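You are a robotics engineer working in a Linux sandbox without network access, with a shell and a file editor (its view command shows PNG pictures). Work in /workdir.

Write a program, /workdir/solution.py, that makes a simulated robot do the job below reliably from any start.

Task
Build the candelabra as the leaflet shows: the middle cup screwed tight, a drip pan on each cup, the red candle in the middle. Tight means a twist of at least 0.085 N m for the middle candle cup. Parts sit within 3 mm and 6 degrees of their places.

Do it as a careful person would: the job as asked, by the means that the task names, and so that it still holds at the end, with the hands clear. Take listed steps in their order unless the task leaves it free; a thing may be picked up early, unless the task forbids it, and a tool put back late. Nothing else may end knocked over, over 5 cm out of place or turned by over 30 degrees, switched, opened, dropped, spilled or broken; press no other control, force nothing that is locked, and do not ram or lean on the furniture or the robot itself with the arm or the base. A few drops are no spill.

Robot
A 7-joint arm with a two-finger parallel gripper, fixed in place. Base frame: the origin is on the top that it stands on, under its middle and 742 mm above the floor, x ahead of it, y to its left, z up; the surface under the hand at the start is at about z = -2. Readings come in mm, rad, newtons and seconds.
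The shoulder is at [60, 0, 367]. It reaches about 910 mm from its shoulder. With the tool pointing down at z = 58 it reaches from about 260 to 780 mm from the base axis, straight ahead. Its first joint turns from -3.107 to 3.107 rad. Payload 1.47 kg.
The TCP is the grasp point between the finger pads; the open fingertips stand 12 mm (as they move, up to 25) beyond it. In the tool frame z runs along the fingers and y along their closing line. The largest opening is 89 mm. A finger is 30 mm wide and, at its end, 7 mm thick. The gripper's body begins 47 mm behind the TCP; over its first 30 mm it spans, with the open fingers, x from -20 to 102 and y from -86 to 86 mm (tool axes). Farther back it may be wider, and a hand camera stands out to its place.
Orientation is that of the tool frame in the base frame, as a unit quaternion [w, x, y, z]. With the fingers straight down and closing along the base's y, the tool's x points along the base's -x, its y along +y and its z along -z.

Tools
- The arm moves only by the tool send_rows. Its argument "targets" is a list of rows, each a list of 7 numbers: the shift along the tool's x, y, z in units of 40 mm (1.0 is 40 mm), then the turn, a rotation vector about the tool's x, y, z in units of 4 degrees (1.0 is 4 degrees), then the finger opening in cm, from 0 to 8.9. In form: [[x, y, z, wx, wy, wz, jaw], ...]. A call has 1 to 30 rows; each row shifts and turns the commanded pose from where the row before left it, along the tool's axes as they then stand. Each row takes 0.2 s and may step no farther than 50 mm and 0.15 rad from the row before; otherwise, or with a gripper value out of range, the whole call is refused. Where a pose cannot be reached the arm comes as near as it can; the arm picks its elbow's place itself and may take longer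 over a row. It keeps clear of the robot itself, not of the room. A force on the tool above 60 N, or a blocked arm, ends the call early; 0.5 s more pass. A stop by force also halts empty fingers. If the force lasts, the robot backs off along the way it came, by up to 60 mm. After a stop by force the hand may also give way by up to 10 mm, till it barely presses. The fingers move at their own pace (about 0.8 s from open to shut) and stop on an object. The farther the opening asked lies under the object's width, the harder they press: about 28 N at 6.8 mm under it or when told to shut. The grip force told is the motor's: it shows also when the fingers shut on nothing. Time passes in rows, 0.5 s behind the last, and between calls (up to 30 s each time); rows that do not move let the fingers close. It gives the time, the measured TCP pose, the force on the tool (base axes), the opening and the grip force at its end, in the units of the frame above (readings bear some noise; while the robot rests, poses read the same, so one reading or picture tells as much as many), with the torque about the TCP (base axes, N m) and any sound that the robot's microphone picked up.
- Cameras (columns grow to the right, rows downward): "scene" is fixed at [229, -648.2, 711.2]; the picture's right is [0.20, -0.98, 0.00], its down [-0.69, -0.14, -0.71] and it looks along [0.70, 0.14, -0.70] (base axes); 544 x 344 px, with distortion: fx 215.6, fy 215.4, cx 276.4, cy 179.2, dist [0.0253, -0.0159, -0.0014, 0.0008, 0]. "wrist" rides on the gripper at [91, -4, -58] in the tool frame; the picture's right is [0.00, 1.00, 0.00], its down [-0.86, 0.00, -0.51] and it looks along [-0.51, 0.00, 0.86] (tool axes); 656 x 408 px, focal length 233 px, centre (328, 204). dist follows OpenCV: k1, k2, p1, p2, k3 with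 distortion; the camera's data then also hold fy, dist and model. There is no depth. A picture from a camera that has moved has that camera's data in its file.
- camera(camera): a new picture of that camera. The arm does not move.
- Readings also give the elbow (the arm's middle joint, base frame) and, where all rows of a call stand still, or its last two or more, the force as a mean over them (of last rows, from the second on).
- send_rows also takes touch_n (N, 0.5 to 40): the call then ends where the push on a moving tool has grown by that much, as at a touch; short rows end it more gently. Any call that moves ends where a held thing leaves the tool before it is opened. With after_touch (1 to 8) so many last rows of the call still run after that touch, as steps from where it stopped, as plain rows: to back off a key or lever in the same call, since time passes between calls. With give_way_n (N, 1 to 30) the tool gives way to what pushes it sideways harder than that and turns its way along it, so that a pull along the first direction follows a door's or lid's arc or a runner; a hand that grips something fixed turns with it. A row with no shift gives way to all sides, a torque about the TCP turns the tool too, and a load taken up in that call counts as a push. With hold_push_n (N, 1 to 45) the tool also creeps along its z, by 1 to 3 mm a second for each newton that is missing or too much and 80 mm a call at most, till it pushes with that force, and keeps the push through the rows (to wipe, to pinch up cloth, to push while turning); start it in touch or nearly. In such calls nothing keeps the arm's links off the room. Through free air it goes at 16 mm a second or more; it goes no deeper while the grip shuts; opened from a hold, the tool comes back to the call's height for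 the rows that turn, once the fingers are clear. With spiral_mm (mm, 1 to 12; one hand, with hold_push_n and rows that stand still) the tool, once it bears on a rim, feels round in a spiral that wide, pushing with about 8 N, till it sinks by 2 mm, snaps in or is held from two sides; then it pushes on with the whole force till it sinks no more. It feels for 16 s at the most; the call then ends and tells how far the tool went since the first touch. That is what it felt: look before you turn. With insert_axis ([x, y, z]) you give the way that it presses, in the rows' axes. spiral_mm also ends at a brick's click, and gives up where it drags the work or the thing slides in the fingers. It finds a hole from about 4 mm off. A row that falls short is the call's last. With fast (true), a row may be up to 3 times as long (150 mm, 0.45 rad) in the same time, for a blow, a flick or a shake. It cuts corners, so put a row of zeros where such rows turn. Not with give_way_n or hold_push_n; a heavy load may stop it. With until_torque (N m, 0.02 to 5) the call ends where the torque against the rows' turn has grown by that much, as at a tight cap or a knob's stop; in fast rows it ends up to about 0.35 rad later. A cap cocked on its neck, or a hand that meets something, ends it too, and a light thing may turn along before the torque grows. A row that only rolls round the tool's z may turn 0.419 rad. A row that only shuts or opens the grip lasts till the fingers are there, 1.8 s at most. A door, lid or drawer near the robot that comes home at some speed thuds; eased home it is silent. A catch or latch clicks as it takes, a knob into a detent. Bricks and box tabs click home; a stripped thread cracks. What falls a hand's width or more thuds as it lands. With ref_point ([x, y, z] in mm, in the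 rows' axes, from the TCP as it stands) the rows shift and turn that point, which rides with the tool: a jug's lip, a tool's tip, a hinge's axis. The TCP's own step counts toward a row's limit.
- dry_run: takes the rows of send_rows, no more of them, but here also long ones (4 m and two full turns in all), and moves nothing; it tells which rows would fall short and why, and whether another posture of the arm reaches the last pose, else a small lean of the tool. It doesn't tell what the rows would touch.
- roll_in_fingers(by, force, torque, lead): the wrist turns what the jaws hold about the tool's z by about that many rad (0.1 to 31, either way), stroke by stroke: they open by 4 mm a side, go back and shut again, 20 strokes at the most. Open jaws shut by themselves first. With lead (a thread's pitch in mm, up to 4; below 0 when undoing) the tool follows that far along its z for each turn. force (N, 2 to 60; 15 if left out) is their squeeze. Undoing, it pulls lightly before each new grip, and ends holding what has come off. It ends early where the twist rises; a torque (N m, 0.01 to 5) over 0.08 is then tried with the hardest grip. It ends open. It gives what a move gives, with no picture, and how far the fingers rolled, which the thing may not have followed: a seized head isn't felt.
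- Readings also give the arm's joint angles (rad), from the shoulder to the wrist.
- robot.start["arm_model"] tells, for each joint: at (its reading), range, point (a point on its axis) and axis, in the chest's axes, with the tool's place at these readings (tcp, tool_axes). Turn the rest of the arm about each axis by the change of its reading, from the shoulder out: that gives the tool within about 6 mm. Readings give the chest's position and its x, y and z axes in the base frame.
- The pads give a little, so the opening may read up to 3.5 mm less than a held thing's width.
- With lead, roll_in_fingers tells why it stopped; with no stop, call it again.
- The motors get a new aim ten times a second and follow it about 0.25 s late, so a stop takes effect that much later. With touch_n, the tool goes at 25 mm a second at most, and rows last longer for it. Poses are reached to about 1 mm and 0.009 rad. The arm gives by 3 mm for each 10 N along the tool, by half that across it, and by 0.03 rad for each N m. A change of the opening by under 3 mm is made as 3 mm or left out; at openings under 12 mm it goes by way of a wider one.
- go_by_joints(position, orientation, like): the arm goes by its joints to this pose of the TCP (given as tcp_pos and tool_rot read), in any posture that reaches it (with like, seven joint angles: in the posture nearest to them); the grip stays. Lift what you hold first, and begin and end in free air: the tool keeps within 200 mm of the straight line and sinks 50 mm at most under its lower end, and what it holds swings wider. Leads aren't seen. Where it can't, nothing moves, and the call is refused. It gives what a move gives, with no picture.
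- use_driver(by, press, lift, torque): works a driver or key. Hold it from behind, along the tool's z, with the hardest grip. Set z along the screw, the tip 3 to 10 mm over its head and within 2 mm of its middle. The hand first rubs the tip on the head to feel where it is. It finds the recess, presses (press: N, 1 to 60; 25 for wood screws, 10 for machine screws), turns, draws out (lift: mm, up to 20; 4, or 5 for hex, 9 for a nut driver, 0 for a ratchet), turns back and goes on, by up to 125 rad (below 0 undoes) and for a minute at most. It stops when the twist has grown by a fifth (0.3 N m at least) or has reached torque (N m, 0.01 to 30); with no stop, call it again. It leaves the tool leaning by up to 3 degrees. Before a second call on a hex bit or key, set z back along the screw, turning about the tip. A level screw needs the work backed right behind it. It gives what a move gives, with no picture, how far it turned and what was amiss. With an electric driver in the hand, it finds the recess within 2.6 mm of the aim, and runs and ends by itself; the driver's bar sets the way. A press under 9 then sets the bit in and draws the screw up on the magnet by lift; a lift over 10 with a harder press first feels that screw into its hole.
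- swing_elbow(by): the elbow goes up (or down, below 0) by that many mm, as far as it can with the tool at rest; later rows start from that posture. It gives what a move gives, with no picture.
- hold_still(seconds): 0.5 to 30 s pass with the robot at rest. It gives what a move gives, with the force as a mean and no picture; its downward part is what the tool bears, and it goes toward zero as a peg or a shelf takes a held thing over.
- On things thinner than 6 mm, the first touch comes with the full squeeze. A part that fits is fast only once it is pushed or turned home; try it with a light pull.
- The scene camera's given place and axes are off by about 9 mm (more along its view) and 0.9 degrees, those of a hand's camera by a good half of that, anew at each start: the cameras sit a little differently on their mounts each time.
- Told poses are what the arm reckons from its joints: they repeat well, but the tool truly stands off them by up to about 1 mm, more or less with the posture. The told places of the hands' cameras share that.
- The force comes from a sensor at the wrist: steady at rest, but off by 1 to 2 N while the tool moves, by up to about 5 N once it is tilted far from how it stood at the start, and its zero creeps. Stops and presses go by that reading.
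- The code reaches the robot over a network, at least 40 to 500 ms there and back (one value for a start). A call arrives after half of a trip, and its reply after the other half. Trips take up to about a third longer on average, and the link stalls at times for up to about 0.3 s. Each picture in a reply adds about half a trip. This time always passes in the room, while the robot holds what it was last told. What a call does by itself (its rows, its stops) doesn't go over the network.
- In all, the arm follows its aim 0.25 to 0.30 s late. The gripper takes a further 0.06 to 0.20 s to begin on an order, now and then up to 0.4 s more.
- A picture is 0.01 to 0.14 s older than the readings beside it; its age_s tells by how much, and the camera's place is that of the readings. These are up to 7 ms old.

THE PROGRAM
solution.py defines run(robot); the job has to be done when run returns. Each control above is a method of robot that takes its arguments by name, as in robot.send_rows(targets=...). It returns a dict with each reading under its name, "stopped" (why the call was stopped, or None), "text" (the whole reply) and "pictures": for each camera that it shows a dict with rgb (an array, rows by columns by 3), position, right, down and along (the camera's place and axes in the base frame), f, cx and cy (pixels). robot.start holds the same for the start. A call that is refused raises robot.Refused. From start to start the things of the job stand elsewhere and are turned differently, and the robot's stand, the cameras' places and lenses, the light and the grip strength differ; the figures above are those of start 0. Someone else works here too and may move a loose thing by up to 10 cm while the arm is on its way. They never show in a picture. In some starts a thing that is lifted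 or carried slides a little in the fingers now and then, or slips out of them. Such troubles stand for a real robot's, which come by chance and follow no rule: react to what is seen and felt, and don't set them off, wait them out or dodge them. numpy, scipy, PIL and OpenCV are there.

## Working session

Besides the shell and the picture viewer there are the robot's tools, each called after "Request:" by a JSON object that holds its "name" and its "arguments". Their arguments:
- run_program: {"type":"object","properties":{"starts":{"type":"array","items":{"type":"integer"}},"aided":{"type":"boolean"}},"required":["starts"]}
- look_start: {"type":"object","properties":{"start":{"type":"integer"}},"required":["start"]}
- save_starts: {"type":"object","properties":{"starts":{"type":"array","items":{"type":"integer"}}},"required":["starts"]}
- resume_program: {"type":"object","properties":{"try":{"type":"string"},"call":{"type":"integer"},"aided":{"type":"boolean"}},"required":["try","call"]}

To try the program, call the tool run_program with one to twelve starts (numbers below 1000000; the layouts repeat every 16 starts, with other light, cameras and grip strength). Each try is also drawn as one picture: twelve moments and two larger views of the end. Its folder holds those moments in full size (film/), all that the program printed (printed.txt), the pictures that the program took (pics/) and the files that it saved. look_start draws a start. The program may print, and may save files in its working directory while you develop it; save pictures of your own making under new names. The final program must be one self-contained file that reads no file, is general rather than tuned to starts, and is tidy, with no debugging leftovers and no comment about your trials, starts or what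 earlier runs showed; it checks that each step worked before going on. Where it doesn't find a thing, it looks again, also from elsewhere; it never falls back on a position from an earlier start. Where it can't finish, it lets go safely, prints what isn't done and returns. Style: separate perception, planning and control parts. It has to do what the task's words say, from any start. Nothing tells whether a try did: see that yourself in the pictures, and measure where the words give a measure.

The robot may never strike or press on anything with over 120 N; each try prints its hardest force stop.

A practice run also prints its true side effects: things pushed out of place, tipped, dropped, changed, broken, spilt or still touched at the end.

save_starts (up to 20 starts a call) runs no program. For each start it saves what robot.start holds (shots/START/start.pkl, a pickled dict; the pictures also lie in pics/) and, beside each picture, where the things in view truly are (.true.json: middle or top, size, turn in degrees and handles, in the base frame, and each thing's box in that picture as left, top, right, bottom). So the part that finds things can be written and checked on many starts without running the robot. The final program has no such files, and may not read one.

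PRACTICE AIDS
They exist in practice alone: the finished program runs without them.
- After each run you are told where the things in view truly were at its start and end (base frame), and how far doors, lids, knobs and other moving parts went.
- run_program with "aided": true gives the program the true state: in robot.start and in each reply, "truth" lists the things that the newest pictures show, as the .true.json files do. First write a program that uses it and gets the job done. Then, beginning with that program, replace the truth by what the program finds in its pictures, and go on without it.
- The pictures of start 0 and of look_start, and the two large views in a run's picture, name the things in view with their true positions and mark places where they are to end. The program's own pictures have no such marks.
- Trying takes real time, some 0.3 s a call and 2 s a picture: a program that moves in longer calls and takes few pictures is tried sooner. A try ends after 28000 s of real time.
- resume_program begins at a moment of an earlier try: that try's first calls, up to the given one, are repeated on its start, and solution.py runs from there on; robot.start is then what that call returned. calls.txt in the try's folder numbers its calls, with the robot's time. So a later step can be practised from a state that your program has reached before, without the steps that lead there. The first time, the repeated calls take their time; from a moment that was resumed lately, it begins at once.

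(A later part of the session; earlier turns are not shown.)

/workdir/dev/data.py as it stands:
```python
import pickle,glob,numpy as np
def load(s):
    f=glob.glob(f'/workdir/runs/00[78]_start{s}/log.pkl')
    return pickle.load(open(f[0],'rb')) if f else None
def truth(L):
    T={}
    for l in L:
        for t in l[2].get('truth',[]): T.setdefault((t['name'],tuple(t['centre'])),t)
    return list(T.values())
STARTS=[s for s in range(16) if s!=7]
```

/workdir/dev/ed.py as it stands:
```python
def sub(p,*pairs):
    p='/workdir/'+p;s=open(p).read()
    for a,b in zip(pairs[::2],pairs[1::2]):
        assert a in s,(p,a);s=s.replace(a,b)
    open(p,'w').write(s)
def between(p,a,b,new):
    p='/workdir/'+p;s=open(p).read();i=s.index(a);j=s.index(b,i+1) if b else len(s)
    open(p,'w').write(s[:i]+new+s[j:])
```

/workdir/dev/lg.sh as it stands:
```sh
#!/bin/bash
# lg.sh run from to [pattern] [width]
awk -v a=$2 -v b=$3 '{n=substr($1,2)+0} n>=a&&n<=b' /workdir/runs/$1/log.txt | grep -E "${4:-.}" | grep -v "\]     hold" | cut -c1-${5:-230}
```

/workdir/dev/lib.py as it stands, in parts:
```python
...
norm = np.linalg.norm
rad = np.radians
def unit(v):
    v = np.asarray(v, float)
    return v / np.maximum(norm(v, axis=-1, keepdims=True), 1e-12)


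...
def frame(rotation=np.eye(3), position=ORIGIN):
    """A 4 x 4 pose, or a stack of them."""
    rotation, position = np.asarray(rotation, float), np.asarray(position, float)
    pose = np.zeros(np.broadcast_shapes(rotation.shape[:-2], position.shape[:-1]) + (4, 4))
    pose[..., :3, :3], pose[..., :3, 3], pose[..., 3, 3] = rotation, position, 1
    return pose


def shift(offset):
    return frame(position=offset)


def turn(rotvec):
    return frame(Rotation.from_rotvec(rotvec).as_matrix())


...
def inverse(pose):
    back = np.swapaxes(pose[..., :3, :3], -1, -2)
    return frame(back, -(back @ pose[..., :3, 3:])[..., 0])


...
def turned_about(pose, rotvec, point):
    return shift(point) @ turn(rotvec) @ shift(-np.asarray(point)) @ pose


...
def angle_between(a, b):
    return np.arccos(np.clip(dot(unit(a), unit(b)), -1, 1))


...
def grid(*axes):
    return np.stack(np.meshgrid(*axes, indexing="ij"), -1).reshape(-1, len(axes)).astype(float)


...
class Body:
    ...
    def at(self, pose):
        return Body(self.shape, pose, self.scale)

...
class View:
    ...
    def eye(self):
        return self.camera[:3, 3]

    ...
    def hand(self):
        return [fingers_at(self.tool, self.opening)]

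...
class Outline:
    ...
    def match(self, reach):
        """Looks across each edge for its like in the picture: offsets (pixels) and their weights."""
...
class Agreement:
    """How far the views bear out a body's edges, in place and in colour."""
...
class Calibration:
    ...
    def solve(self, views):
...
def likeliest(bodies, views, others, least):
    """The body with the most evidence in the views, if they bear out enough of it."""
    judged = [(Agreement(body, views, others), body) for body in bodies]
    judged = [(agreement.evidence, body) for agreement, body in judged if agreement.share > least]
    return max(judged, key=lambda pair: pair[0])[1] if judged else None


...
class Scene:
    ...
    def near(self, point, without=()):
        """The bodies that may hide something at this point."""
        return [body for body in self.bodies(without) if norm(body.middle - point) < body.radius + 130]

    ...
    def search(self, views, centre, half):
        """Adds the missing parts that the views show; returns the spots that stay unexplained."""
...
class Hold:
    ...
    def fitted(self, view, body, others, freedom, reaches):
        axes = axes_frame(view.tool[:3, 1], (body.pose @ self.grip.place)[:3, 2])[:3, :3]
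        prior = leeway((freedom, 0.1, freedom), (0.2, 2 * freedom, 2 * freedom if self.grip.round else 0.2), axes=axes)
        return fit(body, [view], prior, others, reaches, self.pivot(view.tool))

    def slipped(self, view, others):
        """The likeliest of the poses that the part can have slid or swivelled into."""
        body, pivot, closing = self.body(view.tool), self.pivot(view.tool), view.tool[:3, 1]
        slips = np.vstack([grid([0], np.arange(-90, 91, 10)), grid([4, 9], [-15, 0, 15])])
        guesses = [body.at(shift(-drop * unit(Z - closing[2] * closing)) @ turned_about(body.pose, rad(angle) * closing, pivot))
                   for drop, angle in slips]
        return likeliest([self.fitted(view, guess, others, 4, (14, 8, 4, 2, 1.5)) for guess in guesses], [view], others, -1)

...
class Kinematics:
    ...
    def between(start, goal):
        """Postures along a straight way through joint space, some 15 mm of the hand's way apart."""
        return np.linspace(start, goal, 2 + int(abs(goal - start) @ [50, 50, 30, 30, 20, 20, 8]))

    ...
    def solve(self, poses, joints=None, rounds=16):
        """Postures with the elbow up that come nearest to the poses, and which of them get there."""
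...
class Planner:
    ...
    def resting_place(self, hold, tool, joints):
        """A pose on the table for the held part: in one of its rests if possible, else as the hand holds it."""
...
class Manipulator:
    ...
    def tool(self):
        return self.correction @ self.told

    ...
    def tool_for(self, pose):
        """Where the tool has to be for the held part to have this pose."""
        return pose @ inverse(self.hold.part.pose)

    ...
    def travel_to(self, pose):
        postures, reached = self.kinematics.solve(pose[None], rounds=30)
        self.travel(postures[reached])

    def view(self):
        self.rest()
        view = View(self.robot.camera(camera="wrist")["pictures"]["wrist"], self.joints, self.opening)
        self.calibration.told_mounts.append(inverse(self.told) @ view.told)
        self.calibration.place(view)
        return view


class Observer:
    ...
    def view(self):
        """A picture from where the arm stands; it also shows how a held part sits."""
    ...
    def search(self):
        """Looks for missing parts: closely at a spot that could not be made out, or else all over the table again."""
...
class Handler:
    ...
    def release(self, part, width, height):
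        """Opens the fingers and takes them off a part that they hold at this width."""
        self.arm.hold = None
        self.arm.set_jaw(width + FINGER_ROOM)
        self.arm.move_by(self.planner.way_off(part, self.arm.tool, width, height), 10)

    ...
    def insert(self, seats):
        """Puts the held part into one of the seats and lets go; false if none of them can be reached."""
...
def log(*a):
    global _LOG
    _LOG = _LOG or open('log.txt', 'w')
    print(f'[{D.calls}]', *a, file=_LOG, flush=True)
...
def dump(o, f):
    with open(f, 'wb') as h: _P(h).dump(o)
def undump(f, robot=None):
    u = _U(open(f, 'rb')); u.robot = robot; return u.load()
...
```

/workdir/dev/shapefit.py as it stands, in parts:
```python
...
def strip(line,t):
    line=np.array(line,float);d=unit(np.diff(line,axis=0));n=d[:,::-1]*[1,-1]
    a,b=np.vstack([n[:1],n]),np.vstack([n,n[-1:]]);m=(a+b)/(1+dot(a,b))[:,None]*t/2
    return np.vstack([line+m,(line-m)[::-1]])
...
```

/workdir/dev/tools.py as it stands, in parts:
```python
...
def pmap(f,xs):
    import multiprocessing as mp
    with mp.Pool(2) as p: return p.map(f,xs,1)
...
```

```bash
cd /workdir && grep -E "joint angles" runs/024_start13/log.txt | head -9 | cut -c1-90; echo; grep -E "joint angles" runs/024_start10/log.txt runs/024_start2/log.txt -h| cut -c1-90; dev/lg.sh 024_start13 851 880 "roll|send|\] hold|go_b" 190| sed -E 's/\{.by.: (-?[0-9]+)[^}]*\}/\1/' | (head -4; tail -3); dev/lg.sh 024_start13 940 950 "REF|go_b|send" 220 | tail -4; grep -h "heard" runs/024_*/log.txt | grep -o "heard': '[^']*'" | sort | uniq -c; grep -h "heard" runs/024_start5/log.txt | cut -c1-120;  grep -h "left the tool" runs/024_start5/log.txt | cut -c1-120
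```

```text
joint angles: [1.204, 0.325, -0.361, 2.185, 0.206, 0.667, 2.339]
joint angles: [2.026, 0.88, -1.302, 2.114, 1.042, 1.044, 3.058]
joint angles: [2.026, 0.881, -1.302, 2.114, 1.042, 1.044, 3.067]
joint angles: [2.026, 0.881, -1.302, 2.114, 1.042, 1.044, 3.067]
joint angles: [2.026, 0.883, -1.3, 2.112, 1.042, 1.044, 3.067]
joint angles: [2.026, 0.883, -1.3, 2.112, 1.042, 1.044, 3.067]
joint angles: [2.026, 0.883, -1.3, 2.112, 1.042, 1.044, 3.067]

joint angles: [1.045, 0.478, -0.377, 1.95, 0.246, 0.752, 2.323]
joint angles: [0.984, 0.471, -0.309, 1.957, 0.204, 0.735, 1.66]
joint angles: [0.742, 0.452, -0.047, 1.967, 0.019, 0.705, 0.51]
joint angles: [-0.093, 0.379, -0.754, 2.199, 0.41, 0.71, 2.208]
joint angles: [-0.19, 0.349, -0.654, 2.204, 0.346, 0.696, 1.559]
joint angles: [-0.361, 0.316, -0.48, 2.204, 0.239, 0.682, 0.534]
[851]     roll -15 t=1546 p=[377.9 361.6 156.4] F=[ 0.3 -0.4  1.5] w=28.0 Tz=0.02 the arm has no room for the strokes {'fi
[852]     send n=1 sum=[-0.  0.  0.]  t=1546 p=[377.9 361.6 156.4] F=[ 0.2 -0.4  1.5] w=28.0 Tz=0.02   
[853]     send n=11 sum=[  0.08   0.16 -63.59]  t=1547 p=[377.9 361.6 156.4] F=[ 0.3 -0.4  1.5] w=28.0 Tz=0.02  {'out of reach, approached as far as the arm can': "row 1 (row 1: the arm woul
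[853] REFUSED go_by_joints it found no way there; nothing moved
[949]     send n=30 sum=[92.56 -4.41 14.02]  t=1776 p=[-246.9  307.9  400.7] F=[ 0.5 -0.1  1.3] w=19.2 Tz=0.03  {'out of reach, approached as far as the arm can': "row 7 (row 7: the arm would meet the robot's body; short
[949] REFUSED send_rows row 1 steps farther than a row can; nothing moved
[949] REFUSED go_by_joints it found no way there; nothing moved
[950]     send n=2 sum=[ 0.19 -0.74 -0.02]  t=1777 p=[-247.5  308.7  400.6] F=[ 0.3 -0.1  0.9] w=19.2 Tz=0.02   
      2 heard': 'thud'
[215]     send n=15 sum=[  0.1    1.42 -59.98] {'touch_n': 11.0} t=436 p=[436.2 488.6  80.3] F=[-0.3  0.3  0.2] w=33.9 T
[479]     send n=15 sum=[  7.25   0.08 -59.56] {'touch_n': 11.0} t=960 p=[531.3 499.2 111.7] F=[0.  0.7 0.7] w=0.0 Tz=-0
[801]     send n=15 sum=[-33.3    0.   -49.91] {'touch_n': 11.0} t=1569 p=[311.1 269.6  86.2] F=[-0.1  1.6  0.8] w=17.6 
[909]     send n=15 sum=[ -0.49   0.28 -60.  ] {'touch_n': 11.0} t=1807 p=[575.8 185.5  56.4] F=[-0.1  1.4  1.1] w=17.9 
```

```bash
cd /workdir && cat dev/vv.py | head -20; ls runs/024_start1/v | grep -v state | sort -n | tail -1; python3 dev/vv.py 024_start3:149,150,151 024_start15:147 -z 70
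```

```text
import sys;sys.path.insert(0,'/workdir/dev')
from tools import *
# usage: vv.py run:view[,view..] ... [-z half]  draws the model over logged views
ims=[];args=sys.argv[1:];half=None;raw='-r' in args
if raw: args.remove('-r')
if '-z' in args: i=args.index('-z');half=float(args[i+1]);del args[i:i+2]
for a in args:
    r,ns=a.split(':')
    for n in ns.split(','):
        v,S,h,T=undump(f'/workdir/runs/{r}/v/{n}.pkl')
        hand=v.hand[:1];bs=[b for b in S.bodies(S.screens)]+([h.body(v.tool)] if h else []);v.hand=hand
        if half:
            c=v.project(h.body(v.tool).middle) if h else v.centre;size=(500,500);k=250/half
        else: c=v.centre;size=(984,612);k=1.5
        M=np.c_[np.eye(2)*k,np.array(size)/2-k*c]
        im=cv2.warpAffine((255*(v.rgb[:,:,::-1]/255.)**.75).astype(np.uint8),M,size,flags=cv2.INTER_CUBIC)
        for b in ([] if raw else bs):
            o=Outline(v,b,[x for x in bs if x is not b and norm(x.middle-b.middle)<200])
            for p in o.pixels: cv2.circle(im,tuple(((p*k+M[:,2])*16).astype(int)),12,(255,255,0) if h and b is bs[-1] else (0,255,0),-1,cv2.LINE_AA,4)
        cv2.putText(im,f'{r}:{n}',(4,14),0,.5,(255,0,255),1);ims.append(im)
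121.pkl
```

View /workdir/dev/a.png

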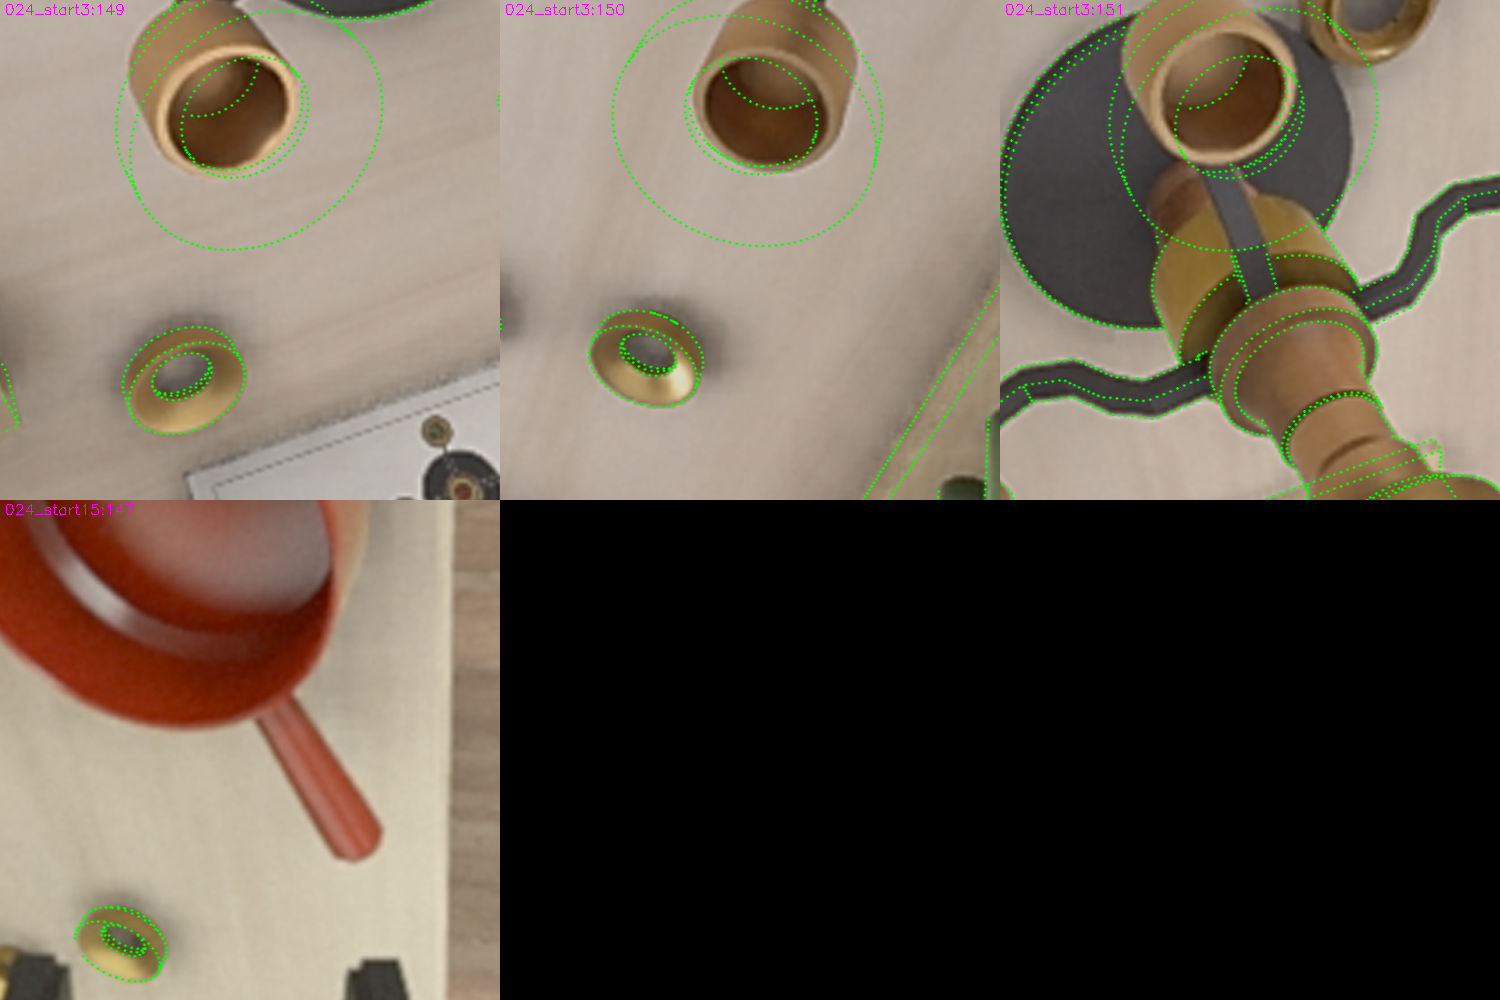

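```bash
cd /workdir
dev/lg.sh 024_start3 670 702 "pick  -> P|send|go_b" 260 | (head -1; tail -7) | sed 's/Tz=[^ ]*//'; grep -l heard runs/024_*/log.txt; for s in 3 15; do grep -E "\] update" runs/024_start$s/log.txt | tail -1 | sed 's/.*->//'; done; dev/lg.sh 024_start13 877 879 "send|go_b" 230 | tail -1
```

```text
[671] pick  -> Pick(cost=1.5 grip=[ 0.  0. 10.] at=[-0.    0.   28.92] z=[ 0. -0. -1.] x=[0.87 0.5  0.  ] way=[ 0.  0. 60.] room=16.0 False seat)  
runs/024_start13/log.txt
runs/024_start15/log.txt
 <drip pan [559.39 176.26   0.11] s=1.036 tilt=179.2 yaw=-160.5 >  
 <drip pan [ 531.41 -154.12   -2.5 ] s=1.035 tilt=179.2 yaw=161.9 | drip pan err=[-0.59 -0.12 -1.5 ] tilt=180 yaw=92.0>  
[879]     go_b dq=0.04 dp=15.5 t=1618 p=[301.3 463.1 344.3] F=[ 0.3 -0.3 -0.5] w=14.4 Tz=0.01 the held thing left the tool; the commanded pose is now the measured one {'heard': 'thud'} 
```

```bash
cd /workdir && dev/lg.sh 024_start3 694 701 "send|go_b" 160 | sed 's/Tz=[^ ]*//'; python3 dev/vv.py 024_start3:147,148 -z 75 -r
```

```text
[694]     send n=2 sum=[0.35 0.66 6.91] {'touch_n': 2.8} t=1482 p=[475.  138.3 149.3] F=[ 0.   0.3 -0.8] w=46.1    
[695]     send n=25 sum=[-0.52  0.11 14.62] {'touch_n': 1.5} t=1486 p=[474.9 138.4 142. ] F=[ 0.  -0.3 -0.5] w=46.1  stopped in row 15: TOUCH's line, as f
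[698]     send n=1 sum=[0. 0. 0.]  t=1489 p=[474.8 138.4 141.9] F=[-0.2 -0.1 -0.8] w=63.4    
[699]     send n=6 sum=[  2.1    0.16 -59.52]  t=1491 p=[474.6 137.9 201.3] F=[ 0.   0.3 -1. ] w=63.4    
[700]     go_b dq=0.03 dp=0.8 t=1493 p=[436.8 144.4 218.2] F=[-0.5  0.6 -0.8] w=63.4    
```

View /workdir/dev/a.png

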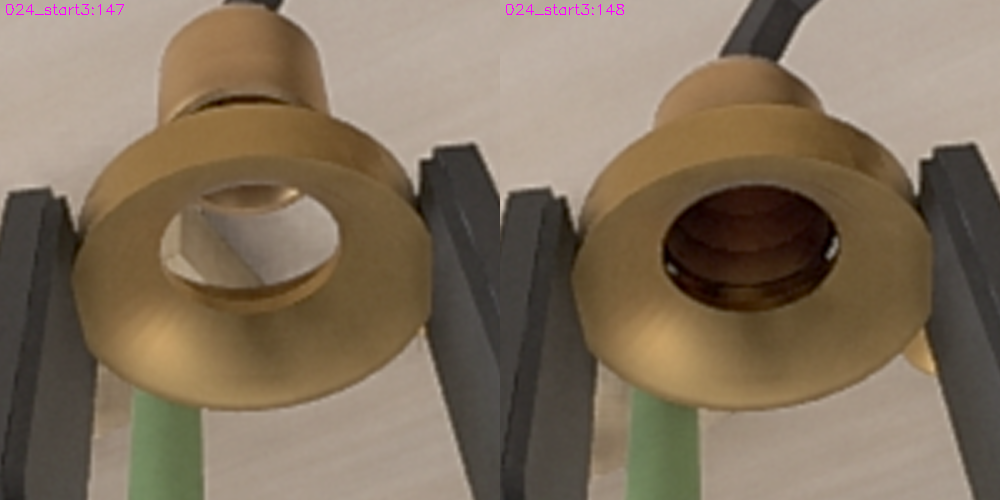

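```bash
cd /workdir
cat > dev/fz.py <<'E'
import sys,re
r,a,b=sys.argv[1],int(sys.argv[2]),int(sys.argv[3]);F=''
for l in open(f'/workdir/runs/{r}/log.txt'):
    m=re.match(r'\[(\d+)\] +(\S+)',l)
    if not m or not a<=int(m[1])<=b: continue
    if 'F=[' in l: F=','.join(f'{float(x):.0f}' for x in re.search(r'F=\[(.*?)\]',l)[1].split())
    if m[2]=='lower': print(f"{float(l.split()[3]):.1f}({F})",end=' ')
    if m[2]=='hold' and 'seen' in l: print('\n H',re.sub(r' +',' ',re.sub(r'<[a-z ]+\[.*?\] s=\S+|seen=\d+|\| [a-z ]+err','',l[l.index('hold')+5:].strip())),f'({F})',end=' ')
    if m[2]=='pick' and 'Pick' in l: print('\n',re.sub(r' +',' ',l[:150]),end='')
print()
E
python3 dev/fz.py 024_start1 100 143; python3 dev/fz.py 024_start12 88 110; python3 dev/fz.py 024_start1 515 545;  python3 dev/fz.py 024_start8 240 268; python3 dev/fz.py 024_start14 366 392; grep -h "SEAT drip" runs/024_*/log.txt | grep -E "misfit=0.[89]" | sed 's/.*share/share/' | cut -c1-130
cd dev; cat > t20.py <<'E'
from tools import *
lib.log=lambda *a:0
b=undump('/workdir/runs/024_start1/v/state596.pkl');P,S,A=b.planner,b.scene,b.arm;K=P.kinematics
pose=P.resting_place(A.hold,A.tool,A.joints);T=shift(55*Z)@A.tool_for(pose);print(pose[:3,3],K.solve(T[None],rounds=30),K.solve(A.tool_for(pose)[None]))
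E
timeout 100 python3 t20.py
```

```text
 H 0.67 moved [0.02 0.08 2.29] deg [-0.03 5.27 0.36] tilt=5.4 yaw=18.1 =[-2.9 -0.95 -1.76] tilt=0 yaw=4.0> (0,0,0) 
 H 0.67 moved [-0.08 0. 0.07] deg [-0. 0.03 -0.01] tilt=0.2 yaw=-0.8 =[-3.21 0.34 -1.3 ] tilt=5 yaw=-15.0> (0,-0,0) 
 H 0.67 moved [-0. -0. 0.] deg [ 0. 0.02 -0.02] tilt=0.2 yaw=-0.8 =[-2.57 0.52 -1.82] tilt=5 yaw=-15.0> (0,-0,0) 94.9(0,-0,0) 86.6(1,-1,1) 86.6(0,-0,1) 86.5(0,-0,1) 86.7(2,-0,1) 82.1(0,-0,0) 81.8(2,-1,0) 80.4(1,-0,1) 80.0(0,-1,1) 79.6(1,-0,-0) 79.5(-1,-1,1) 79.1(-0,-0,0) 79.0(-1,-0,1) 78.1(1,1,-0) 
 H 0.74 moved [ 0.45 0.02 -1.66] deg [-0.05 -0.48 -0.06] tilt=1.1 yaw=-1.8 =[-0.86 0.95 -0.05] tilt=3 yaw=-16.0> (0,-0,0) 88.0(0,-0,0) 73.2(0,-0,1) 70.8(-1,-0,1) -1.2(1,-1,1) 
 H 0.65 moved [ 0.45 -0.01 -0.53] deg [0. 0.38 0.02] tilt=0.4 yaw=-1.1 =[-1.04 0.93 -0.87] tilt=1 yaw=-16.0> (0,-1,1) 

 H 0.62 moved [ 0.06 0.01 -0.05] deg [-0.01 0.05 0. ] tilt=0.1 yaw=-36.5 =[-3.3 1.36 -1.59] tilt=5 yaw=17.0> (-0,0,-0) 
 H 0.63 moved [-0.08 -0.01 0.07] deg [ 0.01 -0.02 0.02] tilt=0.1 yaw=-36.5 =[-3.62 1.02 -1.25] tilt=5 yaw=17.0> (-0,0,-0) 99.8(-0,0,-0) 90.6(-1,0,0) 90.5(-0,0,0) 90.3(-0,0,0) 90.2(-1,0,0) 73.3(0,0,-0) 72.8(0,0,-0) 72.3(-0,0,-0) -1.1(0,-1,0) 
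 H 0.72 moved [ 1.23 -0.02 -2.29] deg [0.02 1.53 0.04] tilt=1.5 yaw=-34.5 =[-1.78 0.26 -0.8 ] tilt=1 yaw=19.0> (2,-2,-0) 

 H 0.86 moved [ 0.04 -0.02 0.32] deg [0.04 0.26 0.06] tilt=0.1 yaw=-29.8 =[-0.11 0.63 0.03] tilt=0 yaw=0.0> () 
 H 0.83 moved [-0. -0.01 -0. ] deg [ 0.02 -0.03 0.03] tilt=0.2 yaw=13.5 =[-0.08 1.01 0.47] tilt=0 yaw=44.0> (-1,0,-0) 
 H 0.84 moved [-0.03 -0.01 0.01] deg [ 0.02 -0.03 0.02] tilt=0.4 yaw=13.5 =[ 0.04 0.74 -0.62] tilt=0 yaw=44.0> (-1,0,0) 23.4(-0,-0,0) 23.2(-1,0,1) 23.1(-1,-0,1) 23.0(-1,0,1) 
 H 0.81 moved [-0. -0.01 -0.05] deg [ 0.02 -0.35 0.05] tilt=0.2 yaw=13.8 =[0.48 0.44 0.06] tilt=0 yaw=44.0> (-0,0,-0) 23.4(-1,-0,0) 23.3(-0,0,1) 23.2(-1,0,1) 23.1(-1,0,0) 
 H 0.81 moved [ 0.01 -0.01 -0.03] deg [ 0.02 -0.22 0.04] tilt=0.4 yaw=13.8 =[ 0.14 0.26 -0.41] tilt=0 yaw=44.0> (-1,0,0) 24.2(-1,0,0) 24.0(-1,0,0) 
 H 0.83 moved [-0.04 -0.01 0.03] deg [ 0.01 -0.22 0.05] tilt=0.2 yaw=13.7 =[0.01 0.33 0.39] tilt=0 yaw=44.0> (-1,0,-0) 

 H 0.81 moved [-0.02 -0.08 0.22] deg [0.07 0.11 0.18] tilt=52.9 yaw=-133.0 =[-0.56 -0.49 0.62] tilt=52 yaw=-133.0> (0,0,-2) 
 H 0.30 moved [-0.41 -0.01 -1.47] deg [ 0. -1.43 0.01] tilt=2.8 yaw=-46.6 =[-1.41 0.92 1.91] tilt=5 yaw=-47.0> (-0,-0,-2) 
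 H 0.63 moved [-5.34 -0.03 5.64] deg [ 0.01 -3.6 0.05] tilt=4.9 yaw=-46.8 =[-2.09 2.5 -8.89] tilt=3 yaw=-47.0> (-0,-0,-2) 21.4(-0,-0,-1) 8.9(2,-2,-1) 8.8(-0,-0,0) 8.7(0,-0,-0) 9.7(0,-0,-0) 8.7(-0,-0,-0) 8.5(1,-0,-2) 8.4(-0,-0,0) 8.8(0,-1,0) 8.7(-0,-1,0) 8.6(-1,-1,-0) 8.7(-1,-1,-0) 8.7(1,-1,-1) 8.3(0,-1,-0) 
 H 0.63 moved [ 3.2 0.07 -4.57] deg [-0.02 -9.73 -0.16] tilt=10.3 yaw=-46.7 =[ -0.67 -0.38 -10.77] tilt=9 yaw=-46.0> (-0,-0,-2) 

 H 0.25 moved [-0.83 0.01 -1.29] deg [ 0.01 -1.09 -0. ] tilt=2.2 yaw=42.1 =[-2.13 -2.46 0.7 ] tilt=4 yaw=42.0> (-1,0,-2) 
 H 0.26 moved [-0.06 0.03 -0.24] deg [-0. -0.55 -0.04] tilt=1.8 yaw=42.2 =[-1.99 -2.24 0.2 ] tilt=3 yaw=42.0> (-1,-0,-2) 26.4(-1,-0,-2) 18.7(-1,-1,-1) 18.5(-1,-1,-1) 18.3(-1,-1,-1) 19.1(-1,-1,-0) 18.3(-2,-1,-1) 18.2(-1,-0,-2) 18.1(-1,-1,-1) 18.0(-1,-0,-2) 17.5(-1,-0,-1) 16.9(-1,-0,-2) 16.0(-0,-0,-2) 14.5(-0,-0,-2) 1.9(-2,-2,-1) 
 H 0.86 moved [ 9.8 -0.16 -25.63] deg [ 0.04 -35.32 0.33] tilt=36.5 yaw=41.7 =[-0.44 -1.18 0.02] tilt=36 yaw=42.0> (-1,-0,-2) 
share=0.76 misfit=0.84 off=[ 0.61  0.28 -1.91] deg=1.0 | drip pan err=[-0.06  0.85  0.15] tilt=2 yaw=-13.0
share=0.86 misfit=0.95 off=[-0.08 -0.44 -2.23] deg=0.3 
share=0.87 misfit=0.91 off=[-1.47  0.68 -1.46] deg=1.5 
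share=0.81 misfit=0.95 off=[-1.76  0.45  1.37] deg=1.8 
share=0.84 misfit=0.89 off=[ 0.2  -0.29 -2.1 ] deg=0.3 
[ 419.9  -240.4    -5.44] (array([[-0.22,  0.46, -0.02,  2.61, -2.23,  0.99,  3.08]]), array([False])) (array([[ 1.14,  1.65, -0.86,  2.64,  0.04, -0.53,  2.02]]), array([ True]))
```

```bash
cd /workdir
sed -n '/^def fit/,/^class Agreement/p' src/30_view.py; sed -n '/^def likeliest/,/^def /p' src/34_search.py; cd dev; cat > holdset.py <<'E'
from tools import *
import glob,re
NM={'column':'wooden column','hub':'brass hub','arm':'candle arm','collar':'flanged wooden collar'}
out=[]
for d in sorted(glob.glob('/workdir/runs/02[34]_start*')):
    prev=None
    for l in open(d+'/log.txt'):
        if '] hold ' in l and 'seen' in l: prev=l
        elif '] view' in l and prev:
            m=re.search(r'hold (\S+) .*moved \[(.*?)\] deg \[(.*?)\] <([a-z ]+) \[.*?tilt=(\S+) (?:.*err=\[(.*?)\] tilt=(\S+))?',prev);prev=None
            f=lambda s:np.array(s.split(),float)
            out.append((d.split('/')[-1],int(l.split()[2]),m[4],float(m[1]),norm(f(m[2])),norm(f(m[3])),norm(f(m[6])) if m[6] else -1,abs(float(m[5])-float(m[7])) if m[6] else -1))
pickle.dump(out,open('holdset.pkl','wb'))
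for o in out:
    if o[6]>2.6 or o[7]>2.5 or o[3]<.55 or o[5]>4: print(*[round(x,1 if i!=3 else 2) if isinstance(x,float) else x for i,x in enumerate(o)],end='; ')
print(len(out))
E
python3 holdset.py | sed 's/02._start//g'
```

```text
def fit(body, views, prior, others=(), reaches=(6, 3, 1.5), pivot=None):
    """Moves a body until its edges lie on the edges in the views."""
    pivot = body.middle if pivot is None else pivot
    total = np.zeros(7)
    for reach in reaches if views else ():
        outlines = [Outline(view, body, others) for view in views]
        slopes = np.vstack([o.slopes(pivot) for o in outlines])
        offsets, weights = joined([o.match(reach) for o in outlines])
        if reach > 3:
            weights = weights * np.concatenate([o.contour for o in outlines])
        step = np.zeros(7)
        for tolerance in np.geomspace(reach, max(reach / 4, 0.45), 8):
            trust = weights / (1 + ((offsets - slopes @ step) / tolerance) ** 2) ** 2 / EDGE_NOISE ** 2
            weighted = slopes.T * trust
            step = np.linalg.solve(weighted @ slopes + prior, weighted @ offsets - prior @ total)
        total += step
        pose = shift(step[6] * (body.position - pivot)) @ body.pose
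        body = Body(body.shape, shift(step[:3]) @ turned_about(pose, step[3:6], pivot), body.scale * (1 + step[6]))
        pivot = pivot + step[:3]
    return body


class Agreement:
def likeliest(bodies, views, others, least):
    """The body with the most evidence in the views, if they bear out enough of it."""
    judged = [(Agreement(body, views, others), body) for body in bodies]
    judged = [(agreement.evidence, body) for agreement, body in judged if agreement.share > least]
    return max(judged, key=lambda pair: pair[0])[1] if judged else None


def leaflet_faces(pose, across, views):
0 37 hub 0.84 1.4 4.6 0.8 0.7; 0 223 green candle 0.84 3.7 5.8 0.3 1.0; 4 80 arm 0.67 10.1 7.1 4.8 7.1; 4 81 arm 0.8 10.5 6.6 0.5 0.5; 4 216 green candle 0.53 1.6 0.9 0.3 0.0; 6 218 green candle 0.4 0.9 0.3 0.8 0.5; 7 186 green candle 0.75 1.2 0.7 3.3 0.5; 7 187 green candle 0.79 0.2 0.2 3.2 0.0; 1 27 column 0.67 2.3 5.3 3.5 5.4; 1 28 column 0.67 0.1 0.0 3.5 4.8; 1 29 column 0.67 0.0 0.0 3.2 4.8; 10 111 middle cup 0.72 17.9 16.0 -1 -1; 10 195 green candle 0.77 2.3 5.9 0.7 0.3; 12 22 column 0.68 2.6 5.2 3.8 5.4; 12 23 column 0.62 0.1 0.1 3.9 4.9; 12 24 column 0.63 0.1 0.0 4.0 4.9; 13 157 middle cup 0.78 8.2 22.0 -1 -1; 13 161 middle cup 0.8 2.9 11.2 -1 -1; 14 76 arm 0.25 1.5 1.1 3.3 1.8; 14 77 arm 0.26 0.2 0.6 3.0 1.2; 14 78 arm 0.86 27.4 35.3 1.3 0.5; 2 195 green candle 0.82 2.5 6.0 1.7 2.8; 2 205 green candle 0.34 0.1 0.4 1.1 0.7; 2 206 green candle 0.48 0.2 0.1 1.3 0.2; 5 64 arm 0.81 0.6 4.2 0.8 0.8; 5 73 arm 0.0 0.0 0.0 1.0 0.9; 5 259 green candle 0.74 6.1 1.7 6.5 0.7; 5 260 green candle 0.81 2.7 1.5 5.3 1.6; 5 261 green candle 0.81 0.3 0.0 5.1 1.5; 5 262 green candle 0.73 0.4 0.1 4.8 1.7; 5 289 green candle 0.81 3.9 5.5 5.2 1.6; 5 290 green candle 0.86 2.5 5.1 0.9 0.2; 5 302 red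 candle 0.6 0.3 0.1 29.7 0.3; 8 53 arm 0.3 1.5 1.4 2.5 2.2; 8 54 arm 0.63 7.8 3.6 9.5 1.9; 8 55 arm 0.63 5.6 9.7 10.8 1.3; 8 56 arm 0.59 0.1 0.0 11.3 0.7; 8 208 green candle 0.8 1.7 3.5 1.8 3.0; 9 220 green candle 0.86 2.0 4.0 4.1 4.3; 9 221 green candle 0.8 0.1 0.0 3.6 0.4; 9 222 green candle 0.84 0.2 0.3 3.6 0.1; 9 223 green candle 0.8 1.3 0.7 3.5 1.1; 1286
```

```bash
cd /workdir && sed -i 's/size=(500,500);k=250\/half/size=(400,400);k=200\/half/' dev/vv.py && python3 dev/vv.py 024_start1:27 024_start14:76 024_start8:53 024_start5:261,73 024_start9:221 -z 90; sed -n '/^class Outline/,/^def leeway/p' src/30_view.py
```

```text
class Outline:
    """The edges of a body that one view should show."""

    def __init__(self, view, body, others, spacing=2.0):
        size = view.millimetres_per_pixel(body.middle)
        columns = body.edges(view.eye, max(spacing * size, body.radius / 40))
        keep = view.frames(view.project(columns[0]))
        keep[keep] = ~view.hidden(columns[0][keep], [body])
        keep[keep] = ~view.hidden(columns[0][keep], [*others, *view.hand], -size)
        self.view = view
        self.points, tangents, outward, self.contour, self.colour = (c[keep] for c in columns)
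        self.pixels = view.project(self.points)
        across = unit(view.project(self.points + 0.1 * tangents) - self.pixels)[:, ::-1] * [1, -1]
        outside = dot(across, view.project(self.points + 0.1 * outward) - self.pixels) > 0
        self.normals = np.where(outside[:, None], across, -across)

    def match(self, reach):
        """Looks across each edge for its like in the picture: offsets (pixels) and their weights."""
        steps = np.arange(-reach - 2, reach + 2.01, 0.5)
        pixels = self.pixels[:, None] + steps[:, None] * self.normals[:, None]
        profile = sample(self.view.image, pixels)
        contrast = norm(profile[:, 4:-2] - profile[:, 2:-4], axis=-1)
        left, middle, right = contrast[:, :-2], contrast[:, 1:-1], contrast[:, 2:]
        strength = middle / np.sqrt(profile[:, 4:-4].mean(-1) + 20)
        fits = self.view.colour_at(pixels, self.colour[:, None])
        inner, outer = fits[:, :-8], fits[:, 8:]
        coloured = (self.contour & (self.colour != PLAIN))[:, None]
        likely = np.where(coloured, 0.15 + 0.15 * inner + 0.7 * np.maximum(inner - outer, 0), 0.5)
        peaks = (middle >= left) & (middle > right)
        score = peaks * strength * likely * np.exp(-0.5 * (steps[4:-4] / reach) ** 2)
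        best = np.arange(len(score)), score.argmax(1)
        curve = np.minimum(left[best] - 2 * middle[best] + right[best], -1e-6)
        offsets = steps[4:-4][best[1]] + np.clip(0.25 * (left[best] - right[best]) / curve, -0.3, 0.3)
        return offsets, peaks[best] * ramp(strength[best], 0.4, 1.6) * likely[best]

    def slopes(self, pivot):
        """How the edges move across themselves with a shift, a turn about the pivot and a growth."""
        camera = self.view.camera[:3, :3]
        local = (self.points - self.view.eye) @ camera
        depthwise = -dot(self.normals, local[:, :2]) / local[:, 2]
        pull = (np.c_[self.normals, depthwise] * self.view.focal / local[:, 2:]) @ camera.T
        levers = self.points - pivot
        return np.c_[pull, np.cross(levers, pull), dot(levers, pull)]


def leeway(position, rotation, scale=0.0, axes=np.eye(3)):
```

View /workdir/dev/a.png

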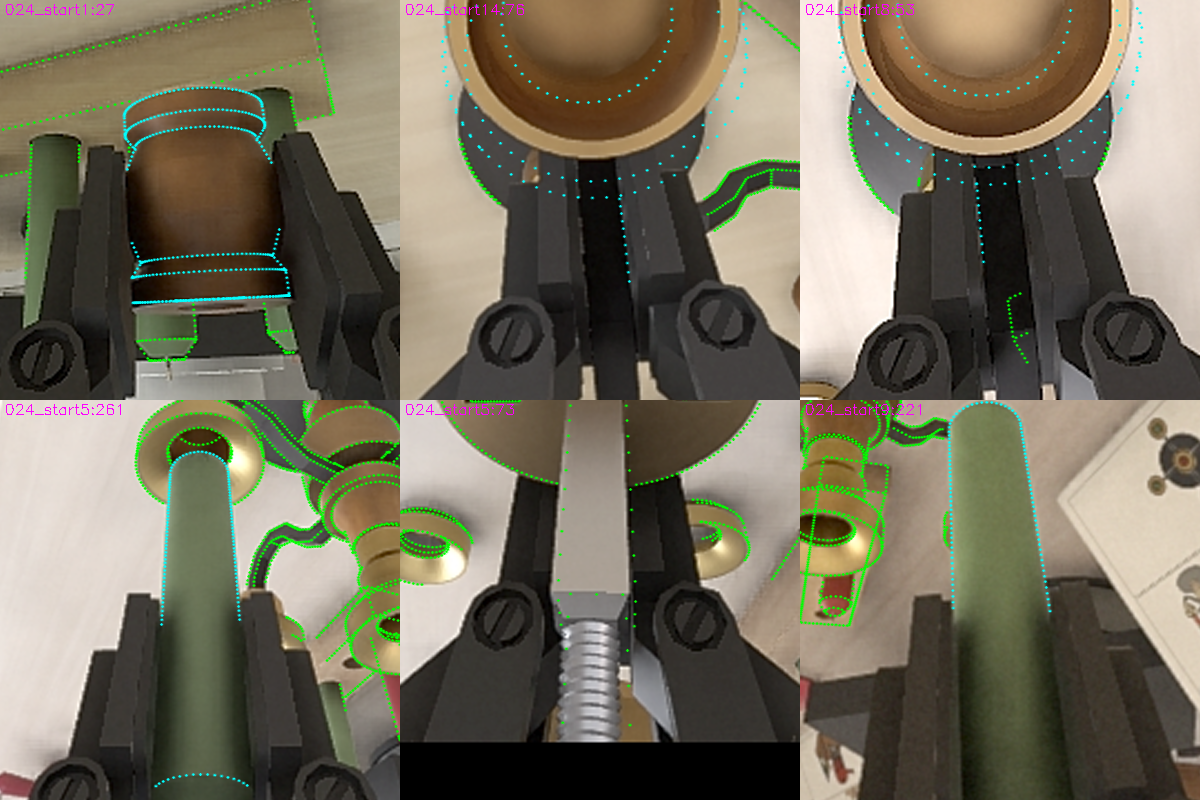

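```bash
cd /workdir && python3 - <<'E'
import sys;sys.path.insert(0,'dev')
from ed import *
between('src/38_hold.py','    def slipped',None,'''    def slipped(self, view, others, slips):
        """The likeliest pose near those into which these slides (down, sideways) and swivels would bring the part."""
        body, pivot, closing = self.body(view.tool), self.pivot(view.tool), view.tool[:3, 1]
        down = unit(closing[2] * closing - Z)
        guesses = [body.at(shift(drop * down + side * np.cross(closing, down)) @ turned_about(body.pose, rad(angle) * closing, pivot))
                   for drop, side, angle in slips]
        widest = np.clip(4 * view.focal / norm(body.surface - view.eye, axis=1).min(), 8, 24)
        return likeliest([self.fitted(view, guess, others, 4, (widest, widest / 2, 4, 2, 1.5)) for guess in guesses], [view], others, -1)

    def rivals(self, view, others):
        """Other poses for the part, farther and farther off, each with the margin by which it would have to be better."""
        yield 0.0, self.fitted(view, self.body(view.tool), others, 1, (4, 3, 1.5, 1.5))
        yield 0.03, self.slipped(view, others, grid([0], [0], [-4, 0, 4]))
        yield 0.08, self.slipped(view, others, grid([0, 4, 9], [-4, 0, 4], [-8, 0, 8]))
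        yield 0.08, self.slipped(view, others, grid([0], [0], np.arange(-90, 91, 7.5)))

    def follow(self, view, others):
        """Takes up how the part now sits in the fingers, and how much of it the view bears out."""
        best = self.fitted(view, self.body(view.tool), others, 0.3, (1.5, 1.5))
        agreement = Agreement(best, [view], others)
        for margin, rival in self.rivals(view, others):
            challenge = Agreement(rival, [view], others)
            if challenge.share > agreement.share + margin and challenge.evidence > agreement.evidence + 100 * margin:
                best, agreement = rival, challenge
            if agreement.share > 0.8 - 2 * margin:
                break
        self.certain = agreement.share > 0.4
        if self.certain:
            self.part = best.at(inverse(view.tool) @ best.pose)
        return agreement.share
''')
E
dev/build.sh dev/lib.py dev/debug.py; cd dev; cat > t21.py <<'E'
from tools import *
import re
lib.log=lambda *a:0
H=pickle.load(open('holdset.pkl','rb'))
def before(o,h):
    L=open(f'/workdir/runs/{o[0]}/log.txt').read().split('\n');i=next(i for i,l in enumerate(L) if l.endswith(f'] view {o[1]}'))
    m=re.search(r'moved \[(.*?)\] deg \[(.*?)\]',L[i-1]);d,r=(np.array(x.split(),float) for x in m.groups())
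    return frame(turn(-rad(r))[:3,:3]@h.part.pose[:3,:3],h.part.pose[:3,3]-d)
def one(a):
    o,k=a;v,S,h,T=undump(f'/workdir/runs/{o[0]}/v/{o[1]}.pkl');v.hand=v.hand[:1]
    rng=np.random.default_rng(o[1]);p=before(o,h)
    if k: p=shift(rng.uniform(-4,4,3)*[1,0,1])@turned_about(p,rad(rng.uniform(-8,8))*Y,h.pivot(np.eye(4)))
    h.part=h.part.at(p);t=time.process_time();sh=h.follow(v,S.near(v.tool[:3,3]));b=h.body(v.tool)
    tr=min(T,key=lambda t:norm(b.middle-t['centre']))
    return sh,norm(b.middle-tr['centre']),abs(np.degrees(angle_between(b.axis,Z))-tr['tilt']),time.process_time()-t
if __name__=='__main__':
    G=[o for o in H if 0<=o[6]<20];bad=[o for o in G if o[6]>2.6 or o[7]>2.5 or o[3]<.55 or o[5]>4];good=[o for o in G if o not in bad][::6]
    for nm,set_,k in (('bad',bad,0),('good',good,0),('pert',good,1)):
        R=np.array(pmap(one,[(o,k) for o in set_]));print('\n'+nm,len(R),R.mean(0))
        for o,r in zip(set_,R):
            if r[1]>2.6 or r[2]>2.5 or r[0]<.45: print(f'{o[0][9:]}:{o[1]} {o[2][:5]} {r[0]:.2f} {r[1]:.1f} {r[2]:.0f}',end='; ')
E
timeout 550 python3 t21.py
```

```text
bad 38 [0.71 4.69 4.14 0.68]
4:80 arm 0.68 4.7 7; 4:216 green 0.75 38.0 53; 6:218 green 0.45 0.7 0; 7:186 green 0.75 3.3 0; 7:187 green 0.79 3.2 0; 1:27 colum 0.67 3.5 5; 1:28 colum 0.67 3.4 5; 1:29 colum 0.67 3.2 5; 12:22 colum 0.68 3.8 5; 12:23 colum 0.62 3.9 5; 12:24 colum 0.63 3.9 5; 14:77 arm 0.49 5.6 3; 2:195 green 0.82 1.7 3; 2:205 green 0.62 10.5 12; 2:206 green 0.61 11.8 16; 5:73 arm 0.00 1.0 1; 5:259 green 0.69 3.2 0; 5:260 green 0.81 5.3 2; 5:261 green 0.81 5.1 2; 5:262 green 0.73 4.8 2; 5:289 green 0.80 4.4 1; 8:53 arm 0.66 7.3 5; 8:54 arm 0.66 8.1 6; 8:55 arm 0.63 10.7 1; 9:220 green 0.86 4.1 1; 9:221 green 0.81 3.7 0; 9:222 green 0.84 3.6 0; 9:223 green 0.81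 3.5 1; 
good 171 [0.79 1.19 0.79 0.22]
4:42 arm 0.76 3.3 1; 4:215 green 0.72 38.2 53; 
pert 171 [0.79 1.16 0.66 0.26]
0:167 drip  0.82 1.9 5; 4:42 arm 0.75 3.3 1; 6:225 green 0.68 4.0 2; 12:197 green 0.73 7.0 5; 12:227 green 0.66 5.0 2; 14:167 drip  0.76 2.9 1; 14:208 green 0.71 3.4 2; 5:72 arm 0.81 3.7 1; 5:242 drip  0.83 3.0 2; 8:103 arm 0.79 2.9 1; 9:59 arm 0.81 2.6 2; 9:192 green 0.75 4.7 0; 9:210 green 0.81 1.0 3; 
```

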